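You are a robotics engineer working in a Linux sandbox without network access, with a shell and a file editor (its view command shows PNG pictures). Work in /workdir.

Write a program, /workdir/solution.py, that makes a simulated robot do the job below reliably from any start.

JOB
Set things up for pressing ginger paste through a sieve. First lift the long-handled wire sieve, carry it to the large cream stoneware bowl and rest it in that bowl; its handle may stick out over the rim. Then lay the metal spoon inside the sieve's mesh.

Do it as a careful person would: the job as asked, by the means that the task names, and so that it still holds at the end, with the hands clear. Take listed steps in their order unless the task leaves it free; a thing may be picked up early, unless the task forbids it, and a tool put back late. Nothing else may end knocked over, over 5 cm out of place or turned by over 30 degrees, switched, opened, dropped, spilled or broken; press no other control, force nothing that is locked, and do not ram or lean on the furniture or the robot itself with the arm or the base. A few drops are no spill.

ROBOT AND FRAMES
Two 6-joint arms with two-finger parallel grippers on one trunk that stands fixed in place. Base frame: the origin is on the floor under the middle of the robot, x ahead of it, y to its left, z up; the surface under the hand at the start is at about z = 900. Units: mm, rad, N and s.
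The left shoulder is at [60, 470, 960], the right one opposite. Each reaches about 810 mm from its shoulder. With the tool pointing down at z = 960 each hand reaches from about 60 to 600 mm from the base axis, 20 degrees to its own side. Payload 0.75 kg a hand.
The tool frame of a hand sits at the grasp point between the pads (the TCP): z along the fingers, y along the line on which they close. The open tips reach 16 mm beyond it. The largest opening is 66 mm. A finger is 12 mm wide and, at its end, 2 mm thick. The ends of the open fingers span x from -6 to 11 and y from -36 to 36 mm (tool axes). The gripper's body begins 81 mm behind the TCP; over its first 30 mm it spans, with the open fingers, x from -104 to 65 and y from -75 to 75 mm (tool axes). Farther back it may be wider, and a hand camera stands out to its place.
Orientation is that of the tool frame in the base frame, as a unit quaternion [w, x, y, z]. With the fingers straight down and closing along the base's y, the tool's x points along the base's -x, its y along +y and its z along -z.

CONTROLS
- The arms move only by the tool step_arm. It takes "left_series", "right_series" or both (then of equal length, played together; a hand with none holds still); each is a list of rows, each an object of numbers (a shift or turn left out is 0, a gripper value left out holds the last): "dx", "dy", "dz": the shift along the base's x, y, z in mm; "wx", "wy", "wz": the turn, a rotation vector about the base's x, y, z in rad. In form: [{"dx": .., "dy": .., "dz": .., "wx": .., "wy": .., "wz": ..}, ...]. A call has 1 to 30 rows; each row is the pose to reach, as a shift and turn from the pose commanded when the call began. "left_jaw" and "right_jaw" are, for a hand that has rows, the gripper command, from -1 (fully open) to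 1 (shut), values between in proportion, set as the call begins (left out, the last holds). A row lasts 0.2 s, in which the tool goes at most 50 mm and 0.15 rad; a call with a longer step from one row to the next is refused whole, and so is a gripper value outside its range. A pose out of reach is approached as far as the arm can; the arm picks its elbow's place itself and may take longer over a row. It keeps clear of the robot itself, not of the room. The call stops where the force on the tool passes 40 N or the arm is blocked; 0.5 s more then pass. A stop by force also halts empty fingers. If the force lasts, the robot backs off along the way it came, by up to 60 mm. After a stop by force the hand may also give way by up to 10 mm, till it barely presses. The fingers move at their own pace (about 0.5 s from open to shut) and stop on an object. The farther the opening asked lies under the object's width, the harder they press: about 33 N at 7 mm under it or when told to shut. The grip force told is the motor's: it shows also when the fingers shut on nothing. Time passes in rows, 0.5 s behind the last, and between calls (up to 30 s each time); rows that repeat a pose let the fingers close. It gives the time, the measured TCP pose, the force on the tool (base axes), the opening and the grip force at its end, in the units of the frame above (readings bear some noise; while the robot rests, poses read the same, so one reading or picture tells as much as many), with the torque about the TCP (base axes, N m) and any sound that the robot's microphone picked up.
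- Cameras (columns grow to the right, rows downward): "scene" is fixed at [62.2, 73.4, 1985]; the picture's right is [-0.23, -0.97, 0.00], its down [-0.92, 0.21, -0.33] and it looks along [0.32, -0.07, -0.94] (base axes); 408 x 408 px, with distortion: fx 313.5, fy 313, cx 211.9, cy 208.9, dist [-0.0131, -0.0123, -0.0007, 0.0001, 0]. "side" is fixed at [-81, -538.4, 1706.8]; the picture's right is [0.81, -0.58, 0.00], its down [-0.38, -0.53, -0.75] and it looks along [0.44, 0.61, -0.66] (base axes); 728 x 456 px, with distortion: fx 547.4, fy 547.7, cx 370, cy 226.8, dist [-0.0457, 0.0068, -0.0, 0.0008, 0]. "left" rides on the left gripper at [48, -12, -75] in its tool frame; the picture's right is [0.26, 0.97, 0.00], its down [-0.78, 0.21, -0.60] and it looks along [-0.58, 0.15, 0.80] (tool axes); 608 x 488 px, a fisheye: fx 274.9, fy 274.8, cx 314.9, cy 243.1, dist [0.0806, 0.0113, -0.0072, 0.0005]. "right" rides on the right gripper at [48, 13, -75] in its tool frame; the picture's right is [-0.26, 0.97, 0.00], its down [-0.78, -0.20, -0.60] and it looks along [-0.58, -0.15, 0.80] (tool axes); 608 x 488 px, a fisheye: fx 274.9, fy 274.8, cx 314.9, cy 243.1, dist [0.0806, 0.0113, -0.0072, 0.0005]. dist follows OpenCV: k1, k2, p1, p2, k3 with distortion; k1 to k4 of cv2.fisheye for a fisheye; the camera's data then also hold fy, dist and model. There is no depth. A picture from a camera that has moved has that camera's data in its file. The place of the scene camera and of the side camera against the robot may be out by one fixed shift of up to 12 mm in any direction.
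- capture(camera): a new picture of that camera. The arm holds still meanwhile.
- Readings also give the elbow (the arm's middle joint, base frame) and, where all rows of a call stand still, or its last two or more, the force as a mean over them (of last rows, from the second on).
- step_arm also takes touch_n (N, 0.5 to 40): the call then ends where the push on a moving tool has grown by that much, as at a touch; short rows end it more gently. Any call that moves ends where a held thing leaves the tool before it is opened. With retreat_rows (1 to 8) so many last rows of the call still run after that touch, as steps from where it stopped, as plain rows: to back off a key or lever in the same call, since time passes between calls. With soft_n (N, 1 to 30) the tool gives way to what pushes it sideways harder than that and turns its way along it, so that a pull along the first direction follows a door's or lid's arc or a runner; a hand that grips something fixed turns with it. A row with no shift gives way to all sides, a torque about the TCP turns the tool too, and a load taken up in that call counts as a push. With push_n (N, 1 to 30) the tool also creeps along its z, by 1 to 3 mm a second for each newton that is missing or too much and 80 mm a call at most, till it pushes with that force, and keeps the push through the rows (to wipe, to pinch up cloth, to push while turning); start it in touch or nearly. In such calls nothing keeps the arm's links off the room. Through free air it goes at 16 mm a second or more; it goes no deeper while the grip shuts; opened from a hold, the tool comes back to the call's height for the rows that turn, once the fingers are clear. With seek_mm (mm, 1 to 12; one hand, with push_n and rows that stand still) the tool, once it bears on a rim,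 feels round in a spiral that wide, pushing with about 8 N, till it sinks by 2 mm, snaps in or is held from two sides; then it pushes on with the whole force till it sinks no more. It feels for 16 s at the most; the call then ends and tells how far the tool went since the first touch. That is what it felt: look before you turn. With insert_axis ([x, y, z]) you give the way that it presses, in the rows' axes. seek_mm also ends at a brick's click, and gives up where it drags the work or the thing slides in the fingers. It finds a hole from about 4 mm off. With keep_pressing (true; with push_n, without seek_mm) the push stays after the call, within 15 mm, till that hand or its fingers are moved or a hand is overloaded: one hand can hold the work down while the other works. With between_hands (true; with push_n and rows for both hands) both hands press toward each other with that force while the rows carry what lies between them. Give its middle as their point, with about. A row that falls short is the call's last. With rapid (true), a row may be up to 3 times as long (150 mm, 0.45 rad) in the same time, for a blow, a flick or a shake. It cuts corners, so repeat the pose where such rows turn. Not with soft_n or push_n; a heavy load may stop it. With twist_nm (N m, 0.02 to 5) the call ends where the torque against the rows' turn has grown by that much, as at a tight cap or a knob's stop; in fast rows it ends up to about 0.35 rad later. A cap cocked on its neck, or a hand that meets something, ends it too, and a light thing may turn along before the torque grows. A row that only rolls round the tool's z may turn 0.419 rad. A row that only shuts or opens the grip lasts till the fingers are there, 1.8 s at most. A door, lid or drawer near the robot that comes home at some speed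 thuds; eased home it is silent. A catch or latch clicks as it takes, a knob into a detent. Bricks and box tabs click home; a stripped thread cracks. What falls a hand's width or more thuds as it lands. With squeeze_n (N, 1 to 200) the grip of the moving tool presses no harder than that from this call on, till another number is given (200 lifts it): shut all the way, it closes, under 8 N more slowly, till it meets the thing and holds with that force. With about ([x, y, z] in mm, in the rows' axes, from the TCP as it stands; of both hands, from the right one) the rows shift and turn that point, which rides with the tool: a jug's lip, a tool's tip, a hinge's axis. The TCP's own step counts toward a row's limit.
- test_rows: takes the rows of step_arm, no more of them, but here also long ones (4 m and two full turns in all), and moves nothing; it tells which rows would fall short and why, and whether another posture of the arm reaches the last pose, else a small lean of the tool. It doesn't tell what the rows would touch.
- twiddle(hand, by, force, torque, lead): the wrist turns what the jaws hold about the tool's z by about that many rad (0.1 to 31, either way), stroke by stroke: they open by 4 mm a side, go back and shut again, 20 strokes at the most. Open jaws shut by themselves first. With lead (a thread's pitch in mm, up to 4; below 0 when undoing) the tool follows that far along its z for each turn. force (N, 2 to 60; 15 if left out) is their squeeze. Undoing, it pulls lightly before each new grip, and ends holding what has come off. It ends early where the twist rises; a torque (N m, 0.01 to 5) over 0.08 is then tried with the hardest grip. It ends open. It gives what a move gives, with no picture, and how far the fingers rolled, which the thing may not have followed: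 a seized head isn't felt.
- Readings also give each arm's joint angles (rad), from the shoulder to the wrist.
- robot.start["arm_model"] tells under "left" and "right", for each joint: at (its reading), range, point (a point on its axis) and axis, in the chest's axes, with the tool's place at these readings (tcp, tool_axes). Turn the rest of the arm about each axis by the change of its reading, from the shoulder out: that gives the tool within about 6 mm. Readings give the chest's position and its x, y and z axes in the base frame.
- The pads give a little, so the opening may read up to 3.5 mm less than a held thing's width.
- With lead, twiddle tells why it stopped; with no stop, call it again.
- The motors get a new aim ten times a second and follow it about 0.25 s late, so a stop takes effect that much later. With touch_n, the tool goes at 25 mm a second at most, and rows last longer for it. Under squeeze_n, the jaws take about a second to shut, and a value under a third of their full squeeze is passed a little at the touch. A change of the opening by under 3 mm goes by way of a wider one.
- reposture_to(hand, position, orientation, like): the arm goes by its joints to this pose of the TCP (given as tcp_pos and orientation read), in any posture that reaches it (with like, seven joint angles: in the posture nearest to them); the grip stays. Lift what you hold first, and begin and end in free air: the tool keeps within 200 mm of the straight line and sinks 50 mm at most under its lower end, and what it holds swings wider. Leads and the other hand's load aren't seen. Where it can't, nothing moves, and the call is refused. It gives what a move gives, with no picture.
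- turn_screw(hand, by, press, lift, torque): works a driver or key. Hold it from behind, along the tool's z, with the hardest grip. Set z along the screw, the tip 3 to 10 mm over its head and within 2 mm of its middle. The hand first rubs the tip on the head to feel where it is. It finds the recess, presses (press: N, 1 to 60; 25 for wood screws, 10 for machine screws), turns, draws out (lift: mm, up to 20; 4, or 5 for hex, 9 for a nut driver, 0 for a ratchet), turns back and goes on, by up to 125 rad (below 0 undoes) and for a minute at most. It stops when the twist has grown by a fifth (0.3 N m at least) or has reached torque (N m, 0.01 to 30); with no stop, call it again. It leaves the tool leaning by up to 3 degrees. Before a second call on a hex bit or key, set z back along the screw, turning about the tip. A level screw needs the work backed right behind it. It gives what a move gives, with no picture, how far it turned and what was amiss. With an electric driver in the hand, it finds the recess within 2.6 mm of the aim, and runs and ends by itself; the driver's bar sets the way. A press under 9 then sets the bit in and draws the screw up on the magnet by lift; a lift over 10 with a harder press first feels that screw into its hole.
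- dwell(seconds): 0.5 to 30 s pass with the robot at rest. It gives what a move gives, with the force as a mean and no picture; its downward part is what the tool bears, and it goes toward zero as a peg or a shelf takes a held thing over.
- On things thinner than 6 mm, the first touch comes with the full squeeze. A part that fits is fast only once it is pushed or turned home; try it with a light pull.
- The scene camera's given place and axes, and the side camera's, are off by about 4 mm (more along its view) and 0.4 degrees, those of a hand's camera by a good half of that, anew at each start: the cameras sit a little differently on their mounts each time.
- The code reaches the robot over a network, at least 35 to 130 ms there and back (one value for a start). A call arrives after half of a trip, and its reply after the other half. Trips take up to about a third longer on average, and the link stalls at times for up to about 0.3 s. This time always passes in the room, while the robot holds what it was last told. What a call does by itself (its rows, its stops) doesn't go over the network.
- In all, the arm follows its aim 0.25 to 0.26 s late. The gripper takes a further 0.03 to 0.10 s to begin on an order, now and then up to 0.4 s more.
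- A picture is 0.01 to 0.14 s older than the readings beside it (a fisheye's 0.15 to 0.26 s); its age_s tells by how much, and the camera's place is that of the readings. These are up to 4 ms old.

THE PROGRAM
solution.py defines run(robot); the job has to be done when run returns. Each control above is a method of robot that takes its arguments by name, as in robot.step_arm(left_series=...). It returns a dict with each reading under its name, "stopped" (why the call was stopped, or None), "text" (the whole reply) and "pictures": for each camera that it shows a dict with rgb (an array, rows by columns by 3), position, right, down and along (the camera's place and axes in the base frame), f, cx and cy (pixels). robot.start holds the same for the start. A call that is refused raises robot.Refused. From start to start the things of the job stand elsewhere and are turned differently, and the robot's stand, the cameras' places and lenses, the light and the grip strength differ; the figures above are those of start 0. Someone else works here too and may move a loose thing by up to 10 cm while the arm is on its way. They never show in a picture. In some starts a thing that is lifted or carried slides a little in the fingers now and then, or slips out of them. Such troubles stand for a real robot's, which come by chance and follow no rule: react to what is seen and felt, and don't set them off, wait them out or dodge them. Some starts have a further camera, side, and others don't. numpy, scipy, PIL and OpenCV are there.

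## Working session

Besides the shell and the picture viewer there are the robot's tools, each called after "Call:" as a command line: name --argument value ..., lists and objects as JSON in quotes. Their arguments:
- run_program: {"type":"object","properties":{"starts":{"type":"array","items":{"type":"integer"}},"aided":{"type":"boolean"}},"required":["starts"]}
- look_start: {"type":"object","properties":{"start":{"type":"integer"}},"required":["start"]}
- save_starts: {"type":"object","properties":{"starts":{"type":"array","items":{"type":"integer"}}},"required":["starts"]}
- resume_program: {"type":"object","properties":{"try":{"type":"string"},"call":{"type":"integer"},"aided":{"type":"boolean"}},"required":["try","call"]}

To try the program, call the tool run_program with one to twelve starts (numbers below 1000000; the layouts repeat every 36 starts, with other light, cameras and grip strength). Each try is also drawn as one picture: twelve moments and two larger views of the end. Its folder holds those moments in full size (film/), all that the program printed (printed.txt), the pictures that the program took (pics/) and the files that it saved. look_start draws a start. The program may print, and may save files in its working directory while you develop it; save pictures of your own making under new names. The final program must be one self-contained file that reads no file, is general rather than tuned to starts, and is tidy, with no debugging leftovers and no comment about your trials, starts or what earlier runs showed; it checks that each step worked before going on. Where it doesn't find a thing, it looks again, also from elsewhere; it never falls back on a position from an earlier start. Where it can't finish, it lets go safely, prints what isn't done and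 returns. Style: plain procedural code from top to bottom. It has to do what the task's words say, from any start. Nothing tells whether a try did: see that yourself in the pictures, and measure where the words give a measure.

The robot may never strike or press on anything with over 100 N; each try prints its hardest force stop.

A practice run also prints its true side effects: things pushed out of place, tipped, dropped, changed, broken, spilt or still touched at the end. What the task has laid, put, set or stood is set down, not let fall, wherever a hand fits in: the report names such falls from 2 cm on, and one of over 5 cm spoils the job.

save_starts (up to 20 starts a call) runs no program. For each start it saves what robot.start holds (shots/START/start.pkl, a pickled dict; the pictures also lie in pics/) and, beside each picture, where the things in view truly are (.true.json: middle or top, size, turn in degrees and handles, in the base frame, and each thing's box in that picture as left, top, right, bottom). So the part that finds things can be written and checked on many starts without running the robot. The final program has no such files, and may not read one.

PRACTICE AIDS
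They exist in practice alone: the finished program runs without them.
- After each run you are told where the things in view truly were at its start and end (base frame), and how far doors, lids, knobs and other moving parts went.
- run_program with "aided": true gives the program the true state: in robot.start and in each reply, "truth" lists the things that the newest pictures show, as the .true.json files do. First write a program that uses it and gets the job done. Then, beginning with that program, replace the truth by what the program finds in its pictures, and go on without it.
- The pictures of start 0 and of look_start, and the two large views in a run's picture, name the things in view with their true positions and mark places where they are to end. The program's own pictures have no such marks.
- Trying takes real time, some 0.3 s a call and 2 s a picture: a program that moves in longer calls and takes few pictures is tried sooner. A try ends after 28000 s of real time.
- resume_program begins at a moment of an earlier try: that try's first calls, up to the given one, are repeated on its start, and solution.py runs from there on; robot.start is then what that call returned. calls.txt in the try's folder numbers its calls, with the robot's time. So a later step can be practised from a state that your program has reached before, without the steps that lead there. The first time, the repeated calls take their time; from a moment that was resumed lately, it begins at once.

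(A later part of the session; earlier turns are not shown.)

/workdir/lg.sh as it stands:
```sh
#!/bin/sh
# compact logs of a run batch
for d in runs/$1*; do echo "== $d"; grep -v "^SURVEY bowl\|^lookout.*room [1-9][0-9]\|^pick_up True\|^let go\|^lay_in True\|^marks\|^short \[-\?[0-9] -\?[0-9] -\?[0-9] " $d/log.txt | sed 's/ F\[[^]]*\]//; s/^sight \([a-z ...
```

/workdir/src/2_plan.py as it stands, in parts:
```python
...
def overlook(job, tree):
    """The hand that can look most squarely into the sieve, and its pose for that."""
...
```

Call:
run_program --starts '[20,119,122,123,136]' --aided true

```text
start 20: the program ran to its end; ended at 243 s after 136 calls; force stops 0; side effects: none; picture: runs/026_start20/film.png
truly, at the start (base frame, mm): sieve middle [350.0, -230.0, 946.0], turned -90.0 degrees; stoneware mixing bowl middle [400.0, 70.0, 962.0], turned -90.0 degrees; spoon middle [579.0, -65.0, 909.0], turned -93.0 degrees; yellow citrus reamer middle [524.0, -337.0, 1030.0], turned -90.0 degrees; juicer cup middle [516.0, -336.0, 961.0], turned -90.0 degrees; batter tub lid middle [423.0, -535.0, 1105.0], turned -90.0 degrees; hand soap pump middle [675.0, -186.0, 1091.0], slid to -0.0 (shut 0.0, open 12.0); gold jar lid middle [644.0, -253.0, 1022.0], turned -70.0 degrees; batter tub middle [423.0, -535.0, 1003.0], turned -90.0 degrees; ginger paste jar middle [644.0, -253.0, 962.0], turned -70.0 degrees
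truly, at the end (base frame, mm): sieve middle [350.0, -7.0, 991.0], turned -117.0 degrees; stoneware mixing bowl middle [399.0, 69.0, 962.0], turned -93.0 degrees; spoon middle [418.0, 90.0, 962.0], turned 74.0 degrees; batter tub lid middle [423.0, -535.0, 1105.0], turned -90.0 degrees; batter tub middle [423.0, -535.0, 1003.0], turned -90.0 degrees; yellow citrus reamer middle [524.0, -337.0, 1030.0], turned -90.0 degrees; spare tub lid middle [577.0, -709.0, 1107.0], turned -90.0 degrees; juicer cup middle [516.0, -336.0, 961.0], turned -90.0 degrees
truly, parts that move: hand soap pump slides from 0 (shut) to 12 (open) mm: -0 at the start, -0 to -0 on the way, -0 at the end; front lid clip turns from 0 (shut) to 110 (open) degrees: 0 at the start, 0 to 0 on the way, 0 at the end; left lid clip turns from 0 (shut) to 110 (open) degrees: 0 at the start, 0 to 0 on the way, 0 at the end
Done: the sieve rests in the bowl and the spoon lies in its mesh.

start 119: the program ran to its end; ended at 332 s after 176 calls; force stops 2, the hardest at 40 N; side effects: none; picture: runs/026_start119/film.png
truly, at the start (base frame, mm): sieve middle [400.0, -230.0, 946.0], turned -90.0 degrees; stoneware mixing bowl middle [406.0, 114.0, 962.0], turned -87.0 degrees; spoon middle [580.0, -130.0, 909.0], turned 0.0 degrees; yellow citrus reamer middle [574.0, -337.0, 1030.0], turned -90.0 degrees; batter tub lid middle [473.0, -535.0, 1105.0], turned -90.0 degrees; juicer cup middle [566.0, -336.0, 961.0], turned -90.0 degrees; batter tub middle [473.0, -535.0, 1003.0], turned -90.0 degrees; gold jar lid middle [694.0, -253.0, 1022.0], turned -70.0 degrees; hand soap pump middle [725.0, -186.0, 1091.0], slid to -0.0 (shut 0.0, open 12.0)
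truly, at the end (base frame, mm): sieve middle [368.0, 42.0, 988.0], turned -132.0 degrees; stoneware mixing bowl middle [406.0, 112.0, 962.0], turned -88.0 degrees; spoon middle [366.0, 85.0, 985.0], turned 36.0 degrees; batter tub lid middle [473.0, -535.0, 1105.0], turned -90.0 degrees; batter tub middle [473.0, -535.0, 1003.0], turned -90.0 degrees; yellow citrus reamer middle [574.0, -337.0, 1030.0], turned -90.0 degrees; spare tub lid middle [627.0, -709.0, 1107.0], turned -90.0 degrees; juicer cup middle [566.0, -336.0, 961.0], turned -90.0 degrees
truly, parts that move: hand soap pump slides from 0 (shut) to 12 (open) mm: -0 at the start, -0 to -0 on the way, -0 at the end; front lid clip turns from 0 (shut) to 110 (open) degrees: 0 at the start, 0 to 0 on the way, 0 at the end; left lid clip turns from 0 (shut) to 110 (open) degrees: 0 at the start, 0 to 0 on the way, 0 at the end
Done: the sieve rests in the bowl and the spoon lies in its mesh.

start 122: the program ran to its end; ended at 307 s after 157 calls; force stops 0; side effects: sieve was dropped, not set down; sieve was let fall 5 cm into its place; picture: runs/026_start122/film.png
truly, at the start (base frame, mm): sieve middle [400.0, -180.0, 946.0], turned -90.0 degrees; stoneware mixing bowl middle [450.0, 120.0, 962.0], turned -90.0 degrees; spoon middle [642.0, -52.0, 909.0], turned 5.0 degrees; batter tub lid middle [473.0, -485.0, 1105.0], turned -90.0 degrees; batter tub middle [473.0, -485.0, 1003.0], turned -90.0 degrees; yellow citrus reamer middle [574.0, -287.0, 1030.0], turned -90.0 degrees; spare tub lid middle [627.0, -659.0, 1107.0], turned -90.0 degrees; juicer cup middle [566.0, -286.0, 961.0], turned -90.0 degrees; spare tub middle [627.0, -662.0, 1004.0], turned -90.0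 degrees
truly, at the end (base frame, mm): sieve middle [470.0, -247.0, 982.0], turned -85.0 degrees; stoneware mixing bowl middle [452.0, 120.0, 962.0], turned -92.0 degrees; spoon middle [642.0, -52.0, 909.0], turned 5.0 degrees; batter tub lid middle [473.0, -485.0, 1105.0], turned -90.0 degrees; batter tub middle [473.0, -485.0, 1003.0], turned -90.0 degrees; spare tub lid middle [627.0, -659.0, 1107.0], turned -90.0 degrees; yellow citrus reamer middle [579.0, -293.0, 1030.0], turned -82.0 degrees
truly, parts that move: hand soap pump slides from 0 (shut) to 12 (open) mm: -0 at the start, -0 to -0 on the way, -0 at the end; front lid clip turns from 0 (shut) to 110 (open) degrees: 0 at the start, 0 to 0 on the way, 0 at the end; left lid clip turns from 0 (shut) to 110 (open) degrees: 0 at the start, 0 to 0 on the way, 0 at the end
Not done: sieve and spoon are not in place; it did not work out in twelve goes

start 123: the program ran to its end; ended at 672 s after 342 calls; force stops 3, the hardest at 40 N; side effects: none; picture: runs/026_start123/film.png
truly, at the start (base frame, mm): sieve middle [400.0, -180.0, 946.0], turned -90.0 degrees; stoneware mixing bowl middle [408.0, 153.0, 962.0], turned 91.0 degrees; spoon middle [646.0, 28.0, 909.0], turned 155.0 degrees; batter tub lid middle [473.0, -485.0, 1105.0], turned -90.0 degrees; batter tub middle [473.0, -485.0, 1003.0], turned -90.0 degrees; yellow citrus reamer middle [574.0, -287.0, 1030.0], turned -90.0 degrees; spare tub lid middle [627.0, -659.0, 1107.0], turned -90.0 degrees; juicer cup middle [566.0, -286.0, 961.0], turned -90.0 degrees; spare tub middle [627.0, -662.0, 1004.0], turned -90.0 degrees
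truly, at the end (base frame, mm): sieve middle [444.0, 69.0, 988.0], turned -104.0 degrees; stoneware mixing bowl middle [449.0, 148.0, 962.0], turned 87.0 degrees; spoon middle [635.0, 45.0, 909.0], turned 149.0 degrees; batter tub lid middle [473.0, -485.0, 1105.0], turned -90.0 degrees; batter tub middle [473.0, -485.0, 1003.0], turned -90.0 degrees; spare tub lid middle [627.0, -659.0, 1107.0], turned -90.0 degrees; yellow citrus reamer middle [574.0, -287.0, 1030.0], turned -90.0 degrees
truly, parts that move: hand soap pump slides from 0 (shut) to 12 (open) mm: -0 at the start, -0 to -0 on the way, -0 at the end; front lid clip turns from 0 (shut) to 110 (open) degrees: 0 at the start, 0 to 0 on the way, 0 at the end; left lid clip turns from 0 (shut) to 110 (open) degrees: 0 at the start, 0 to 0 on the way, 0 at the end
Not done: the spoon is not in the sieve; it did not work out in twelve goes

start 136: the program ran to its end; ended at 654 s after 343 calls; force stops 0; side effects: none; picture: runs/026_start136/film.png
truly, at the start (base frame, mm): sieve middle [400.0, -80.0, 946.0], turned -90.0 degrees; stoneware mixing bowl middle [450.0, 220.0, 962.0], turned -90.0 degrees; spoon middle [635.0, 99.0, 909.0], turned -87.0 degrees; batter tub lid middle [473.0, -385.0, 1105.0], turned -90.0 degrees; batter tub middle [473.0, -385.0, 1003.0], turned -90.0 degrees; spare tub lid middle [627.0, -559.0, 1107.0], turned -90.0 degrees; spare tub middle [627.0, -562.0, 1004.0], turned -90.0 degrees; yellow citrus reamer middle [574.0, -187.0, 1030.0], turned -90.0 degrees; juicer cup middle [566.0, -186.0, 961.0], turned -90.0 degrees
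truly, at the end (base frame, mm): sieve middle [384.0, -13.0, 931.0], turned 176.0 degrees; stoneware mixing bowl middle [451.0, 224.0, 962.0], turned -89.0 degrees; spoon middle [635.0, 99.0, 909.0], turned -87.0 degrees; batter tub lid middle [473.0, -385.0, 1105.0], turned -90.0 degrees; batter tub middle [473.0, -385.0, 1003.0], turned -90.0 degrees; spare tub lid middle [627.0, -559.0, 1107.0], turned -90.0 degrees; spare tub middle [627.0, -562.0, 1004.0], turned -90.0 degrees
truly, parts that move: hand soap pump slides from 0 (shut) to 12 (open) mm: -0 at the start, -0 to -0 on the way, -0 at the end; front lid clip turns from 0 (shut) to 110 (open) degrees: 0 at the start, 0 to 0 on the way, 0 at the end; left lid clip turns from 0 (shut) to 110 (open) degrees: 0 at the start, 0 to 0 on the way, 0 at the end
Not done: sieve and spoon are not in place; it did not work out in twelve goes
```

```bash
cd /workdir && ./lg.sh 026_start122 | head -36; ./lg.sh 026_start136 | head -30
```

```text
== runs/026_start122
SURVEY spoon 0.57 [-2 -5 -0 -0]
PLAN sieve cost 0.9 right [116 0 2 180 22 0] via None
rest cost 0.6 [443 104 998 -125 22 0] hand [382 17 1043 55 24 -0]
  see bowl 0.64 err [-0 -11 -4 -0 -0 -1] pic 16
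  see sieve 0.40 err [-4 -6 0 1 1 -1] pic 21
  see sieve 0.32 err [-2 -2 0 1 1 -3] pic 26
SURVEY spoon 0.58 [-4 -5 -0 -0]
PLAN sieve cost 22.2 right [116 0 2 180 25 0] via None
rest cost 0.6 [444 104 998 -125 22 0] hand [383 16 1043 55 24 -0]
  see bowl 0.64 err [-0 -10 -4 0 0 -1] pic 39
  see sieve 0.38 err [-2 -4 0 2 0 -3] pic 43
  see sieve 0.35 err [-2 5 0 2 -1 -1] pic 47
sq200 in hand [112 0 -2 175 49 6] sieve [990 -88 18 3] t98 r [461 -255 1022 91 31 1] w25.3 g24
rest cost 0.6 [442 99 998 -125 22 0] hand [381 12 1043 55 24 -0]
route room 6 top 1178
STOP t101 r [461 -254 1195 92 32 -2] w0.0 g20 goal [460 -255 1178 91 32 1] (right hand): the held thing left the tool; the commanded
short [-8 -16 -0 -0 11 0] of [381 12 1178 55 24 -0]
lay_in False t109 r [373 -4 1178 55 35 0] w0.0 g20
SURVEY spoon 0.53 [-4 -5 -0 -0]
PLAN sieve cost 89.2 left [116 0 2 180 31 0] via None
rest cost 0.1 [441 123 998 140 25 0] hand [361 190 1049 -40 21 0]
  see bowl 0.54 err [6 6 1 -0 -4 -0] pic 80
  see sieve 0.30 err [-7 1 1 -145 -30 9] pic 85
SURVEY spoon 0.51 [-5 -3 2 -0]
PLAN sieve cost 88.7 left [116 0 2 180 31 0] via None
rest cost 0.1 [441 123 998 140 25 0] hand [361 190 1049 -40 21 0]
  see bowl 0.53 err [6 5 1 -1 -4 -0] pic 99
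  see sieve 0.32 err [-1 2 1 132 -32 -7] pic 103
SURVEY spoon 0.46 [-4 -5 -0 -0]
PLAN sieve cost 485165905.0 left [116 0 2 180 37 0] via None
SURVEY spoon 0.47 [-4 -5 -0 -0]
PLAN sieve cost 485165960.6 left [116 0 2 180 37 0] via None
SURVEY spoon 0.53 [-5 -3 2 -0]
PLAN sieve cost 89.9 left [116 0 2 180 31 0] via None
rest cost 0.1 [441 123 998 140 25 0] hand [361 190 1049 -40 21 0]
== runs/026_start136
SURVEY spoon 0.50 [0 8 6 -0]
PLAN sieve cost 2.8 right [116 0 2 180 22 0] via [423 -1 980 -180 -6 0]
  see sieve 0.39 err [-1 -10 0 -0 2 -2] pic 14
  see sieve 0.33 err [0 -3 0 -0 -0 -5] pic 19
SURVEY spoon 0.49 [0 8 6 -0]
PLAN sieve cost 45.1 right [116 0 2 180 28 0] via [493 0 980 179 -6 0]
  see sieve 0.38 err [-3 -6 0 34 0 -2] pic 33
SURVEY spoon 0.48 [-0 9 6 -0]
PLAN sieve cost 46.1 right [116 0 2 180 28 0] via [472 -1 980 178 -6 0]
  see sieve 0.37 err [-2 -5 0 35 -1 -1] pic 46
SURVEY spoon 0.49 [0 8 6 -0]
PLAN sieve cost 47.7 right [116 0 2 180 28 0] via [474 -2 980 178 -6 0]
  see sieve 0.38 err [-1 -9 0 -0 1 -6] pic 60
  see sieve 0.39 err [-1 6 0 0 -0 -5] pic 65
  see sieve 0.36 err [0 10 0 -0 -2 -2] pic 69
sq200 in hand [106 1 -3 176 49 4] sieve [993 -89 14 4] t155 r [479 -152 1016 91 35 -2] w24.4 g27
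route room -9 top 1186
SURVEY spoon 0.48 [0 8 6 -0]
PLAN sieve cost 0.3 left [116 0 2 180 19 0] via None
rest cost 0.1 [435 236 998 150 25 0] hand [345 288 1049 -30 21 -0]
  see bowl 0.53 err [5 5 6 -2 -2 -1] pic 107
  see sieve 0.44 err [9 -4 -2 0 3 7] pic 112
  see sieve 0.40 err [3 -8 -2 0 2 3] pic 117
pick_up False t231 l [315 22 946 -14 40 6] w0.0 g16
SURVEY spoon 0.48 [0 8 6 -0]
PLAN sieve cost 0.5 left [116 0 2 180 19 0] via None
rest cost 0.1 [436 236 998 150 25 0] hand [345 289 1049 -30 21 -0]
  see bowl 0.52 err [6 5 6 2 -2 -1] pic 139
  see sieve 0.41 err [9 -3 -2 -0 4 7] pic 144
```

```bash
cd /workdir
./lg.sh 026_start123 | sed -n '9,62p' | cut -c1-135; ./lg.sh 026_start119 | grep "STOP\|PLAN\|mesh"; ./lg.sh 026_start20 | grep "STOP\|PLAN\|mesh"
```

```text
pick_up False t55 r [398 -232 1026 89 28 1] w0.0 g7
SURVEY spoon 0.62 [10 -8 -2 -0]
PLAN sieve cost 1.2 right [116 0 2 180 13 0] via None
rest cost 0.8 [406 137 998 -120 22 0] hand [352 44 1043 60 24 0]
  see bowl 0.71 err [2 -5 -5 1 0 -2] pic 45
  see sieve 0.46 err [1 -9 0 -1 3 -2] pic 49
  see sieve 0.41 err [-8 -12 -1 -1 3 -4] pic 52
SURVEY spoon 0.58 [10 -8 -2 -0]
PLAN sieve cost 19.0 right [116 0 2 180 -2 0] via None
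rest cost 0.8 [406 137 998 -120 22 0] hand [352 44 1043 60 24 0]
  see bowl 0.70 err [1 -6 -4 2 -0 -2] pic 65
  see sieve 0.45 err [4 -8 -0 -2 2 -4] pic 69
  see sieve 0.45 err [4 -2 -0 -1 1 -1] pic 73
sq200 in hand [124 3 5 174 38 7] sieve [990 -88 35 4] t152 r [451 -226 1065 89 4 -0] w25.4 g32
rest cost 0.7 [403 136 998 -120 22 0] hand [349 44 1043 60 24 0]
short [-12 -24 -2 -0 11 0] of [349 44 1178 60 24 0]
follow False 0.64 | 0.56 held [123 3 5 174 40 5] pic 88
touch True t173 r [350 46 1042 60 24 -0] w25.7 g10 dz -2
SURVEY spoon 0.61 [10 -8 -2 -0]
PLAN spoon cost 28.4 right [63 0 16 220 52 28] via [408 -75 900 -90 0 0]
  see spoon 0.42 err [-4 -3 0 -1 3 -6] pic 110
  see spoon 0.31 err [-5 11 -6 3 1 1] pic 115
  see spoon 0.41 err [-11 4 -4 4 4 1] pic 119
touch True t231 r [579 59 933 12 51 29] w66.1 g0 dz 17
shut t235 r [580 59 934 13 51 29] w0.0 g26
pick_up False t235 r [580 59 934 13 51 29] w0.0 g26
SURVEY spoon 0.56 [15 -13 -3 2]
PLAN spoon cost 28.9 left [20 0 16 170 44 0] via None
rest cost 13.2 [411 142 978 -164 -2 0] hand [391 136 993 16 46 -0]
  see sieve 0.47 err [-12 11 -18 3 4 -7] pic 144
  see spoon 0.25 err [3 -3 0 -2 6 -18] pic 147
  see spoon 0.32 err [18 4 -2 -2 6 -18] pic 152
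STOP t292 l [629 52 964 -43 45 -1] w41.9 g0 goal [636 60 961 -43 45 0] (left hand): the force on the tool passed its limit at 40
  see spoon 0.32 err [21 2 -4 -2 4 -16] pic 157
STOP t297 l [640 56 969 -42 47 -0] w41.9 g0 goal [639 58 928 -43 44 0] (left hand): the force on the tool passed its limit at 40
STOP t300 l [640 56 969 -42 47 -1] w41.9 g0 goal [639 58 928 -43 44 0] (left hand): the force on the tool passed its limit at 40
short [0 -2 42 1 4 -1] of [639 58 928 -43 44 0]
touch True t304 l [639 56 969 -42 47 -0] w41.9 g0 dz 53
shut t308 l [639 56 968 -42 47 -1] w0.0 g26
pick_up False t308 l [639 56 968 -42 47 -1] w0.0 g26
SURVEY spoon 0.34 [7 -6 177 2]
PLAN spoon cost 56.6 left [-12 0 16 10 48 0] via None
rest cost 0.9 [436 106 981 32 -31 0] hand [434 105 1001 32 17 0]
  see sieve 0.49 err [-7 2 -13 2 2 -10] pic 186
  see spoon 0.22 err [-25 92 0 133 8 -19] pic 190
SURVEY spoon 0.33 [11 -7 177 2]
PLAN spoon cost 48.3 left [-12 0 16 10 48 0] via None
rest cost 0.9 [435 106 981 32 -31 0] hand [434 105 1001 32 17 0]
  see sieve 0.50 err [-9 2 -12 2 2 -9] pic 205
  see spoon 0.20 err [-30 114 -1 144 3 -18] pic 210
SURVEY spoon 0.14 | spoon 0.17 | spoon 0.22 [180 81 113 2]
PLAN spoon cost 1.7 left [0 0 16 0 8 0] via None
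rest cost 0.7 [437 142 971 -47 -12 0] hand [439 140 987 -47 -4 0]
  see sieve 0.30 err [-7 -3 -1 1 3 -9] pic 233
PLAN sieve cost 0.5 right [116 0 2 180 22 0] via None
PLAN sieve cost 1.1 right [116 0 2 180 10 0] via None
PLAN spoon cost 5.3 right [10 0 16 0 36 0] via [403 -117 900 -62 0 0]
STOP t204 r [411 -167 930 -62 37 0] w0.0 g25 goal [409 -166 930 -62 36 0] (right hand): the force on the tool passed its limit at 40
PLAN spoon cost 4.2 left [-12 0 16 -10 36 -14] via None
STOP t273 l [404 -143 974 -34 42 -18] w1.6 g28 goal [386 -111 1120 -29 51 -25] (left hand): the force on the tool passed its limit at 40
in mesh 0.51 sieve 0.39 pic 174
PLAN sieve cost 0.3 right [116 0 2 180 19 0] via None
PLAN sieve cost 1.6 right [116 0 2 180 1 0] via None
PLAN spoon cost 4.3 right [-12 0 16 170 32 -14] via None
in mesh 0.39 sieve 0.29 pic 133
```

```bash
cd /workdir; ls; wc -l src/*
```

```text
build.sh
dev.py
dl.py
ed.py
film.py
fit1.py
fits.py
lg.sh
lib0.py
mkprobe.sh
p1.py
p2.py
p3.py
p4.py
p5.py
pics
runs
sheet.py
shots
solution.py
src
start0
summary.txt
t_arm.py
t_bowl.py
t_bowl2.py
t_bowl3.py
t_col.py
t_find.py
t_fv.py
t_hard.py
t_m.py
t_m2.py
t_mesh.py
t_mesh2.py
t_plan.py
t_plan2.py
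t_plan3.py
t_plan4.py
t_scene.py
t_shape.py
t_spoon.py
t_spoonshape.py
t_v1.py
t_v2.py
t_v3.py
t_v4.py
t_x.py
v
vision.py
   70 src/0_head.py
  146 src/1_vision.py
  143 src/1b_find.py
  246 src/2_plan.py
   90 src/3_move.py
  317 src/4_act.py
   79 src/debug.py
   41 src/probe1.py
   43 src/probe2.py
    8 src/probe3.py
   27 src/probe_lib.py
 1210 total
```

```bash
cd /workdir; cat src/0_head.py src/1_vision.py
```

```text
"""Rest the wire sieve in the stoneware bowl, then lay the spoon in its mesh.

A pose is [x, y, z, yaw, pitch, roll] in mm and degrees; a positive pitch lifts the +x end.
The frame of a hand sits at the TCP, with z back along the fingers and its camera on the -x side.
"""
import cv2
import numpy as np
from scipy.spatial import cKDTree
from scipy.spatial.transform import Rotation as Rot

COUNTER = 900.0
HANDS = ("right", "left")
SHOULDER = {"right": np.array([60.0, -470.0, 960.0]), "left": np.array([60.0, 470.0, 960.0])}
UPPER_ARM, FOREARM, WRIST = 305.9, 299.9, 199.7
STRETCH, EASY_STRETCH = 586.0, 572.0  # from shoulder to wrist; beyond the easy one, joint friction can pass for a push
PARK = {"right": np.array([300, -470, 1260, 25, 28, 0.0]), "left": np.array([300, 470, 1260, -35, 28, 0.0])}
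TARGET = {"sieve": "bowl", "spoon": "sieve"}
TOOL_DOWN = Rot.from_quat([0, 1, 0, 0])
RNG = np.random.default_rng(0)


# Poses and shapes

def turns(poses):
    return Rot.from_euler("ZYX", np.asarray(poses, float)[..., 3:] * [1, -1, 1], degrees=True)


def posed(place, turn):
    return np.concatenate([place, turn.as_euler("ZYX", degrees=True) * [1, -1, 1]], -1)


def chain(outer, inner):
    """The pose inner, given in the frame outer, in the frame that outer is given in."""
    outer, inner = np.asarray(outer, float), np.asarray(inner, float)
    return posed(outer[..., :3] + turns(outer).apply(inner[..., :3]), turns(outer) * turns(inner))


def invert(pose):
    back = turns(pose).inv()
    return posed(-back.apply(np.asarray(pose, float)[..., :3]), back)


def placed(poses, points):
    """Points of a shape at each of the poses."""
    return points[:, :3] @ turns(poses).as_matrix().swapaxes(-1, -2) + np.asarray(poses)[..., None, :3]


def wrap(degrees):
    return (degrees + 180) % 360 - 180


def apart(a, b):
    return np.linalg.norm(np.asarray(a)[..., :2] - np.asarray(b)[..., :2], axis=-1)


def raised(pose, mm):
    return pose + np.array([0, 0, mm, 0, 0, 0])


def grid(*ranges):
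    return np.stack(np.meshgrid(*ranges, indexing="ij"), -1).reshape(-1, len(ranges)).astype(float)


def ring(rx, ry=None, x=0.0, z=0.0, count=72):
    a = np.linspace(0, 2 * np.pi, count + 1)
    return np.c_[x + rx * np.cos(a), (ry or rx) * np.sin(a), np.full(count + 1, z)]


def balls(points, radius):
    return np.c_[points, np.full(len(points), radius)]


# Seeing

def line(corners, step, weight=1.0):
    """Model rows (point, direction, edge weight, texture weight) along a polyline."""
    corners = np.asarray(corners, float)
    along = np.r_[0, np.cumsum(np.linalg.norm(np.diff(corners, axis=0), axis=1))]
    count = max(2, round(along[-1] / step))
    at = (np.arange(count) + 0.5) * along[-1] / count
    here, ahead = (np.stack([np.interp(s, along, c) for c in corners.T], 1) for s in (at, at + 0.5))
    return np.c_[here, 2 * (ahead - here), np.full(count, weight), np.zeros(count)]


def spots(points, weight):
    """Model rows for places that look busy (positive weight) or calm (negative weight)."""
    return np.c_[np.asarray(points, float), np.tile([1, 0, 0, 0, weight], (len(points), 1))]


def mirrored(half):
    half = np.array(half, float)
    return np.r_[half, half[-2::-1] * [1, -1, 1]]


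def shifted(model, pose):
    return np.c_[placed(pose, model), turns(pose).apply(model[:, 3:6]), model[:, 6:]]


def project(cam, points):
    """Pixel columns and rows of points in the base frame."""
    axes = np.array([cam["right"], cam["down"], cam["along"]], np.float32)
    local = (np.asarray(points, np.float32) - np.asarray(cam["position"], np.float32)) @ axes.T
    x, y, z = local[..., 0], local[..., 1], local[..., 2]
    k = [float(v) for v in cam["dist"]]
    if cam["model"] == "fisheye":
        r = np.hypot(x, y) + 1e-6
        t = np.minimum(np.arctan2(r, z), 1.7)
        s = t * t
        gain = t * (1 + s * (k[0] + s * (k[1] + s * (k[2] + s * k[3])))) / r
    else:
        z = np.maximum(z, 1.0)
        s = np.minimum((x * x + y * y) / (z * z), 1.5)
        gain = (1 + s * (k[0] + s * k[1])) / z
    return cam["f"] * x * gain + cam["cx"], cam["fy"] * y * gain + cam["cy"]


def past_fingers(cam, pose, width):
    """Mask of the part of a hand camera's picture that shows the room."""
    rows, columns = np.indices(cam["rgb"].shape[:2]) - np.array([cam["cy"], cam["cx"]])[:, None, None]
    mask = ((np.hypot(columns, rows) < 1.2 * cam["f"]) & (rows < 0.55 * cam["f"])).astype(np.uint8)
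    for side in (-1, 1):
        finger = np.r_[grid([-7, 7], [0, 3], [-17]), grid([-15, 10], [0, 24], [20]), grid([-30, 20], [0, 60], [60])]
        blot(cam, mask, placed(pose, (finger + [0, width / 2, 0]) * [1, side, 1]))
    return cv2.erode(mask, np.ones((11, 11)))


def blot(cam, image, points):
    """Blank the outline of the points in an image of that camera."""
    cv2.fillConvexPoly(image, cv2.convexHull(np.stack(project(cam, points), 1).astype(np.int32)), (0, 0, 0, 0))


def feature_field(rgb, mask):
    """Per pixel: two channels for the direction of a crisp edge, one for how busy it is, one for the mask."""
    rgb = cv2.GaussianBlur(rgb.astype(np.float32), (0, 0), 0.7)
    rgb = rgb - cv2.GaussianBlur(rgb, (0, 0), 2.5)
    gx = cv2.Sobel(rgb, cv2.CV_32F, 1, 0, scale=1 / 8)
    gy = cv2.Sobel(rgb, cv2.CV_32F, 0, 1, scale=1 / 8)
    xx, yy, xy = (gx * gx).mean(2), (gy * gy).mean(2), (gx * gy).mean(2)
    total = xx + yy + max(4.0, 9 * np.percentile((xx + yy)[mask > 0], 40))
    return (np.dstack([yy - xx, -2 * xy, xx + yy, total]) * (mask / total)[..., None]).astype(np.float32)


def tinted(view, low, high):
    """The view with a colour range (hue, saturation, value) in place of busyness."""
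    field = view["field"].copy()
    inside = cv2.inRange(cv2.cvtColor(view["rgb"], cv2.COLOR_RGB2HSV), low, high) > 0
    field[..., 2] = np.where(inside, 1, -0.5) * field[..., 3]
    return dict(view, field=field)


def thin_only(view):
    """The view with the borders between large light and dark areas turned into shapeless clutter."""
    pixels = view["f"] / np.linalg.norm(view["position"] - [500, 0, COUNTER])
    shade = np.log(cv2.medianBlur(view["rgb"], 2 * int(20 * pixels) + 1).mean(2) + 10)
    steep = pixels * np.hypot(*np.gradient(cv2.GaussianBlur(shade, (0, 0), 9 * pixels))) > 0.014
    return dict(view, field=np.where(steep[..., None], view["field"][..., 3:] * np.float32([0, 0, 1, 1]), view["field"]))


def without(views, points):
    views = [dict(view, field=view["field"].copy()) for view in views]
    for view in views:
        blot(view, view["field"], points)
    return views


def scores(views, model, poses, blur):
    """How well the model matches at each pose, summed over the views; blur is in mm."""
    total = np.zeros(len(poses))
    for view in views:
        sigma = blur * view["f"] / np.linalg.norm(view["position"] - placed(poses[len(poses) // 2], model).mean(0))
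        field = cv2.GaussianBlur(view["field"], (0, 0), max(0.6, sigma))
        for part in np.array_split(np.arange(len(poses)), 1 + len(poses) * len(model) // 200000):
            turn = turns(poses[part]).as_matrix().astype(np.float32).transpose(0, 2, 1)
            points = model[:, :3].astype(np.float32) @ turn + poses[part, None, :3].astype(np.float32)
            u, v = project(view, points)
            du, dv = project(view, points + model[:, 3:6].astype(np.float32) @ turn)
            du, dv = du - u, dv - v
            seen = cv2.remap(field, u, v, cv2.INTER_LINEAR)
            along = (seen[..., 0] * (du * du - dv * dv) + seen[..., 1] * 2 * du * dv) / (du * du + dv * dv + 1e-9)
            total[part] += view["weight"] * np.maximum(along @ model[:, 6] + seen[..., 2] @ model[:, 7], 0)
    return total / np.maximum(model[:, 6:], 0).sum()


def refine(views, model, pose, spread, blurs, trust=None):
    """The best matching pose near the given one, and its score; trust is a pose and its likely errors."""
    mean, spread = np.array(pose, float), np.array(spread, float)
    cov = np.diag(spread ** 2)
    for blur in blurs:
        cov = cov + np.diag((0.08 * blur * spread) ** 2)
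        for _ in range(6):
            poses = RNG.multivariate_normal(mean, cov, 250)
            value = scores(views, model, poses, blur)
            if trust is not None:
                value = value / max(value.max(), 0.01) - 0.01 * (((poses - trust[0]) / trust[1]) ** 2).sum(1)
            best = poses[np.argsort(-value)[:25]]
            cov = 0.3 * cov + 0.7 * (best - mean).T @ (best - mean) / len(best)
            mean = best.mean(0)
    return mean, scores(views, model, mean[None], blurs[-1])[0]


def peaks(views, model, poses, blur, count):
    """The best matching poses, some way apart."""
    found = []
    for pose in poses[np.argsort(-scores(views, model, poses, blur))[:3000]]:
        if len(found) < count and all(apart(pose, other) > 25 for other in found):
            found.append(pose)
    return found


def aligned(view, model):
    """The view of a hand's camera, turned so that it agrees with a model of known things in the base frame."""
    model = shifted(model, np.r_[-view["position"], 0, 0, 0])
    angles = np.arange(-7.5, 8, 1.5)
    start = peaks([view], model[::2], grid(*view["position"][:, None], angles, angles, angles), 4, 1)[0]
    back = turns(refine([view], model, start, [0, 0, 0, 1, 1, 1], (3, 2))[0]).inv()
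    return dict(view, **{axis: back.apply(view[axis]) for axis in ("right", "down", "along")})
```

```bash
cd /workdir; cat src/1b_find.py
```

```text
# What things look like

def drum(foot, top, height, base=0):
    """Model of an upright round thing: rims, sides and the colour inside."""
    low, high = ring(foot, z=base, count=16)[1:], ring(top, z=height, count=16)[1:]
    inside = np.linspace(low, high, 4)[:, ::2].reshape(-1, 3) * [0.7, 0.7, 1]
    sides = [line(ends, 40, 0.5) for ends in zip(low, high)]
    return np.vstack([line(ring(foot, z=base), 14), line(ring(top, z=height), 14), *sides, spots(inside, 0.7)])


def column(radius, top, x=0.0):
    """Points on the side and top of an upright cylinder."""
    side = [ring(radius, x=x, z=z, count=int(radius / 1.5)) for z in np.arange(top, 0, -12)]
    return np.vstack(side + [ring(r, x=x, z=top, count=int(r / 1.5) + 1) for r in np.arange(0, radius, 12)])


def box(x, y, z):
    return np.c_[[x, x, -x, -x, x], [-y, y, y, -y, -y], [z] * 5]


YELLOW = (20, 130, 80), (32, 255, 255)
CLUTTER = {  # colour range, model, solid shape, span of the turns to try
    "reamer": (YELLOW, np.r_[line(ring(61, z=125), 10), spots(np.r_[ring(50, z=125, count=16), ring(25, z=120, count=8)], 1),
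                             spots([(66, 0, 125)], 2), line([(70, 0, 115), (98, 0, 105)], 6)],
               np.r_[column(66, 132), column(25, 158), column(18, 122, 82)], 360),
    "jar": (YELLOW, drum(37, 35, 128), column(44, 132), 1),
    "bottle": (((88, 55, 30), (112, 255, 190)), drum(29, 29, 140), np.r_[column(40, 170), column(30, 205)], 1),
    "tub": (((0, 0, 130), (180, 70, 255)), drum(72, 89, 207), np.r_[column(94, 208), column(112, 208)[:75]], 1),
    "pan": (((0, 0, 0), (180, 255, 75)), np.r_[line(box(122, 65, 68), 14), spots(box(105, 48, 68), 2), spots(box(45, 48, 68), 2),
                                               spots(np.r_[box(145, 45, 68), box(90, 88, 68), box(30, 88, 68)], -1.5)],
            grid(np.linspace(-122, 122, 21), np.linspace(-65, 65, 12), [40, 68]), 180),
}
BOWL_RIM = line(ring(127), 10)
SIEVE_RIM = line(ring(88, z=-1), 8)
SIEVE_MESH = spots(np.r_[ring(68, z=-25, count=13)[1:], ring(42, z=-55, count=9)[1:]], 1)
SIEVE_WIRE = np.r_[SIEVE_RIM, line(mirrored([(86, 20, 0), (120, 9.3, 0), (226, 12.2, 0), (234, 9, 0), (238, 0, 0)]), 4.5),
                   line(mirrored([(-88, 16, 0), (-100, 16, 0), (-106, 10, 0), (-106, 0, 0)]), 8)]
SIEVE = np.r_[SIEVE_WIRE, SIEVE_MESH]
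SPOON_HEAD = np.r_[line(ring(31, 19, 63, 12), 7), spots(np.r_[ring(20, 11, 63, 6, 9)[1:], [(56, 0, 2), (70, 0, 2)]], 1)]
SPOON_STEM = line(mirrored([(32, 2.5, 13), (0, 3, 11), (-40, 5, 7), (-85, 6.5, 3), (-94, 0, 3)]), 6)
SPOON_CLEAR = spots(np.r_[np.delete(ring(44, 32, 63, 0, 14)[1:], [5, 6, 7], 0), grid(np.arange(-90, 21, 18), [-17, 17], [0]),
                          grid([-108, -116, -124, -132], [0], [0])], -1.5)
SPOON = np.r_[SPOON_HEAD, SPOON_STEM, SPOON_CLEAR]


def bowl_outline(eye):
    """Model of the bowl seen from nearby: all round, the rim or the collar's lower edge, whichever stands out."""
    edges = np.array([line(ring(r, z=z), r / 13) for r, z in ((128, -2), (126, -26))])
    sight_lines = (edges[..., :2] - eye[:2]) / (eye[2] - edges[..., 2:3])
    return edges[(sight_lines * edges[0, :, :2]).sum(-1).argmax(0), np.arange(edges.shape[1])]


# Finding things in the whole room

def everywhere(step, z, yaws=(0,), ground=None):
    """Poses all over the counter, or only round the given places on it and not in front of them."""
    poses = grid(np.arange(200, 900, step), np.arange(-700, 600, step), [COUNTER + z], yaws, [0], [0])
    if ground is None:
        return poses
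    return poses[(apart(poses[:, None], ground).min(1) < 390) & (poses[:, 0] > ground[:, 0].min() - 70)]


def best_fit(views, model, starts, spread):
    return max((refine(views, model, start, spread, (2, 1)) for start in starts), key=lambda fit: fit[1])


def find_bowl(views):
    return best_fit(views, BOWL_RIM, peaks(views, BOWL_RIM[::2], everywhere(6, 125), 3, 3), [4, 4, 0, 0, 0, 0])


def find_sieve(views):
    yaws, shifts = np.arange(-180, 180, 2.5), [-6, 0, 6]
    near = np.r_[grid(shifts, shifts, [-2], yaws, [-6.3], [0]), grid(shifts, shifts, [5], yaws, [-21], [0])]
    rims = peaks(views, np.r_[SIEVE_RIM, SIEVE_MESH][::2], everywhere(6, 82), 3, 4)
    starts = [peaks(views, SIEVE_WIRE[::2], rim + near, 3, 1)[0] for rim in rims]
    return best_fit(views, SIEVE, starts, [4, 4, 0, 2, 0, 0])


def find_sieve_in_bowl(views, bowl):
    shifts = np.arange(-24, 25, 6)
    near = grid(shifts, shifts, [-30], np.arange(-180, 180, 2.5), [15.5], [0])
    starts = peaks(views, SIEVE_WIRE[::2], bowl * [1, 1, 1, 0, 0, 0] + near, 3, 2)
    return best_fit(views, SIEVE, starts, [4, 4, 0, 2, 0, 0])


def find_spoon(views, ground):
    """Head and stem must both be there, as a long edge passes for a stem and any clutter for a head."""
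    views = [thin_only(view) for view in views]
    blob = np.r_[spots(np.r_[ring(14, z=8, count=8)[1:], [(0, 0, 5)]], 1), spots(ring(42, count=12)[1:], -0.6)]
    near = chain(grid(*[np.arange(-12, 13, 4)] * 2, [0], np.arange(-180, 180, 4), [0], [0]), [-63, 0, 0, 0, 0, 0])
    heads = peaks(views, blob, everywhere(5, 0, ground=ground), 3, 20)
    starts = [peaks(views, SPOON[::2], head + near, 3, 1)[0] for head in heads]
    starts = np.array(starts)[np.argsort(-spoon_likeness(views, np.array(starts)))[:4]]
    fits = np.array([refine(views, SPOON, start, [4, 4, 0, 3, 0, 0], (2, 1))[0] for start in starts])
    value = spoon_likeness(views, fits)
    return fits[value.argmax()], value.max()


def spoon_likeness(views, poses):
    head, stem = (scores(views, np.r_[part, SPOON_CLEAR * [1, 1, 1, 1, 1, 1, 1, 0.5]], poses, 1.5) for part in (SPOON_HEAD, SPOON_STEM))
    return np.sqrt(head * stem)


def spoon_across(sieve, side, slope, skew):
    """Poses of the spoon with its head in the mesh and its stem on the rim, at that side of the sieve."""
    zero = 0 * side
    on_rim = np.c_[86 * np.cos(np.radians(side)), 86 * np.sin(np.radians(side)), zero, side + 180 + skew, -slope, zero]
    return chain(sieve, chain(on_rim, np.c_[96 - 1.75 * slope, zero, zero, zero, zero, zero]))


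def find_spoon_in_sieve(view, sieve):
    """Only what shows within the rim counts; an empty mesh has no long straight edges."""
    outside = np.ones(view["field"].shape, np.float32)
    blot(view, outside, placed(sieve, ring(76)))
    views = [dict(view, field=view["field"] * (1 - outside))]
    poses = spoon_across(sieve, *grid(np.arange(-180, 180, 2), np.arange(6, 43, 6), np.arange(-20, 21, 5)).T)
    model = SPOON_STEM[SPOON_STEM[:, 0] > -45]
    return max((refine(views, model, start, [1, 1, 1, 1, 1, 0], (2, 1), (start, [6, 6, 6, 6, 6, 1]))
                for start in peaks(views, model, poses, 2, 3)), key=lambda fit: fit[1])


def find_clutter(views, name, ground):
    colour, model, _, span = CLUTTER[name]
    views = [tinted(view, *colour) for view in views]
    starts = peaks(views, model[::2], everywhere(10, 0, np.arange(0, span % 360 + 1, 15), ground), 5, 3)
    near = grid([-6, 0, 6], [-6, 0, 6], [0], np.arange(0, span, 7.5), [0], [0])
    return best_fit(views, model, [peaks(views, model, start + near, 3, 1)[0] for start in starts], [4, 4, 0, span > 1, 0, 0])


def find_near(view, model, guesses, swing, leeway):
    """Pose and score of a thing in a hand's picture: about where it was guessed, or else a little way off."""
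    fits = []
    for guess in guesses:
        for reach, step in ((24, 4), (108, 6)):
            shifts = np.arange(-reach, reach + 1, step)
            near = grid(shifts, shifts, [0], np.arange(-swing, swing + 1, 4), [0], [0])
            for start in peaks([view], model[::3], guess + near[apart(near, [0, 0]) <= reach], 4, 2):
                trust = start, [25, 25, leeway, 3 + swing, 3.5, 3.5]
                pose, score = refine([view], model, start, [4, 4, 4, 2, 2, 2], (3, 2, 1), trust)
                fits.append((pose, score * (1 if apart(pose, guess) < 30 else 0.8)))
    return max(fits, key=lambda fit: fit[1])
```

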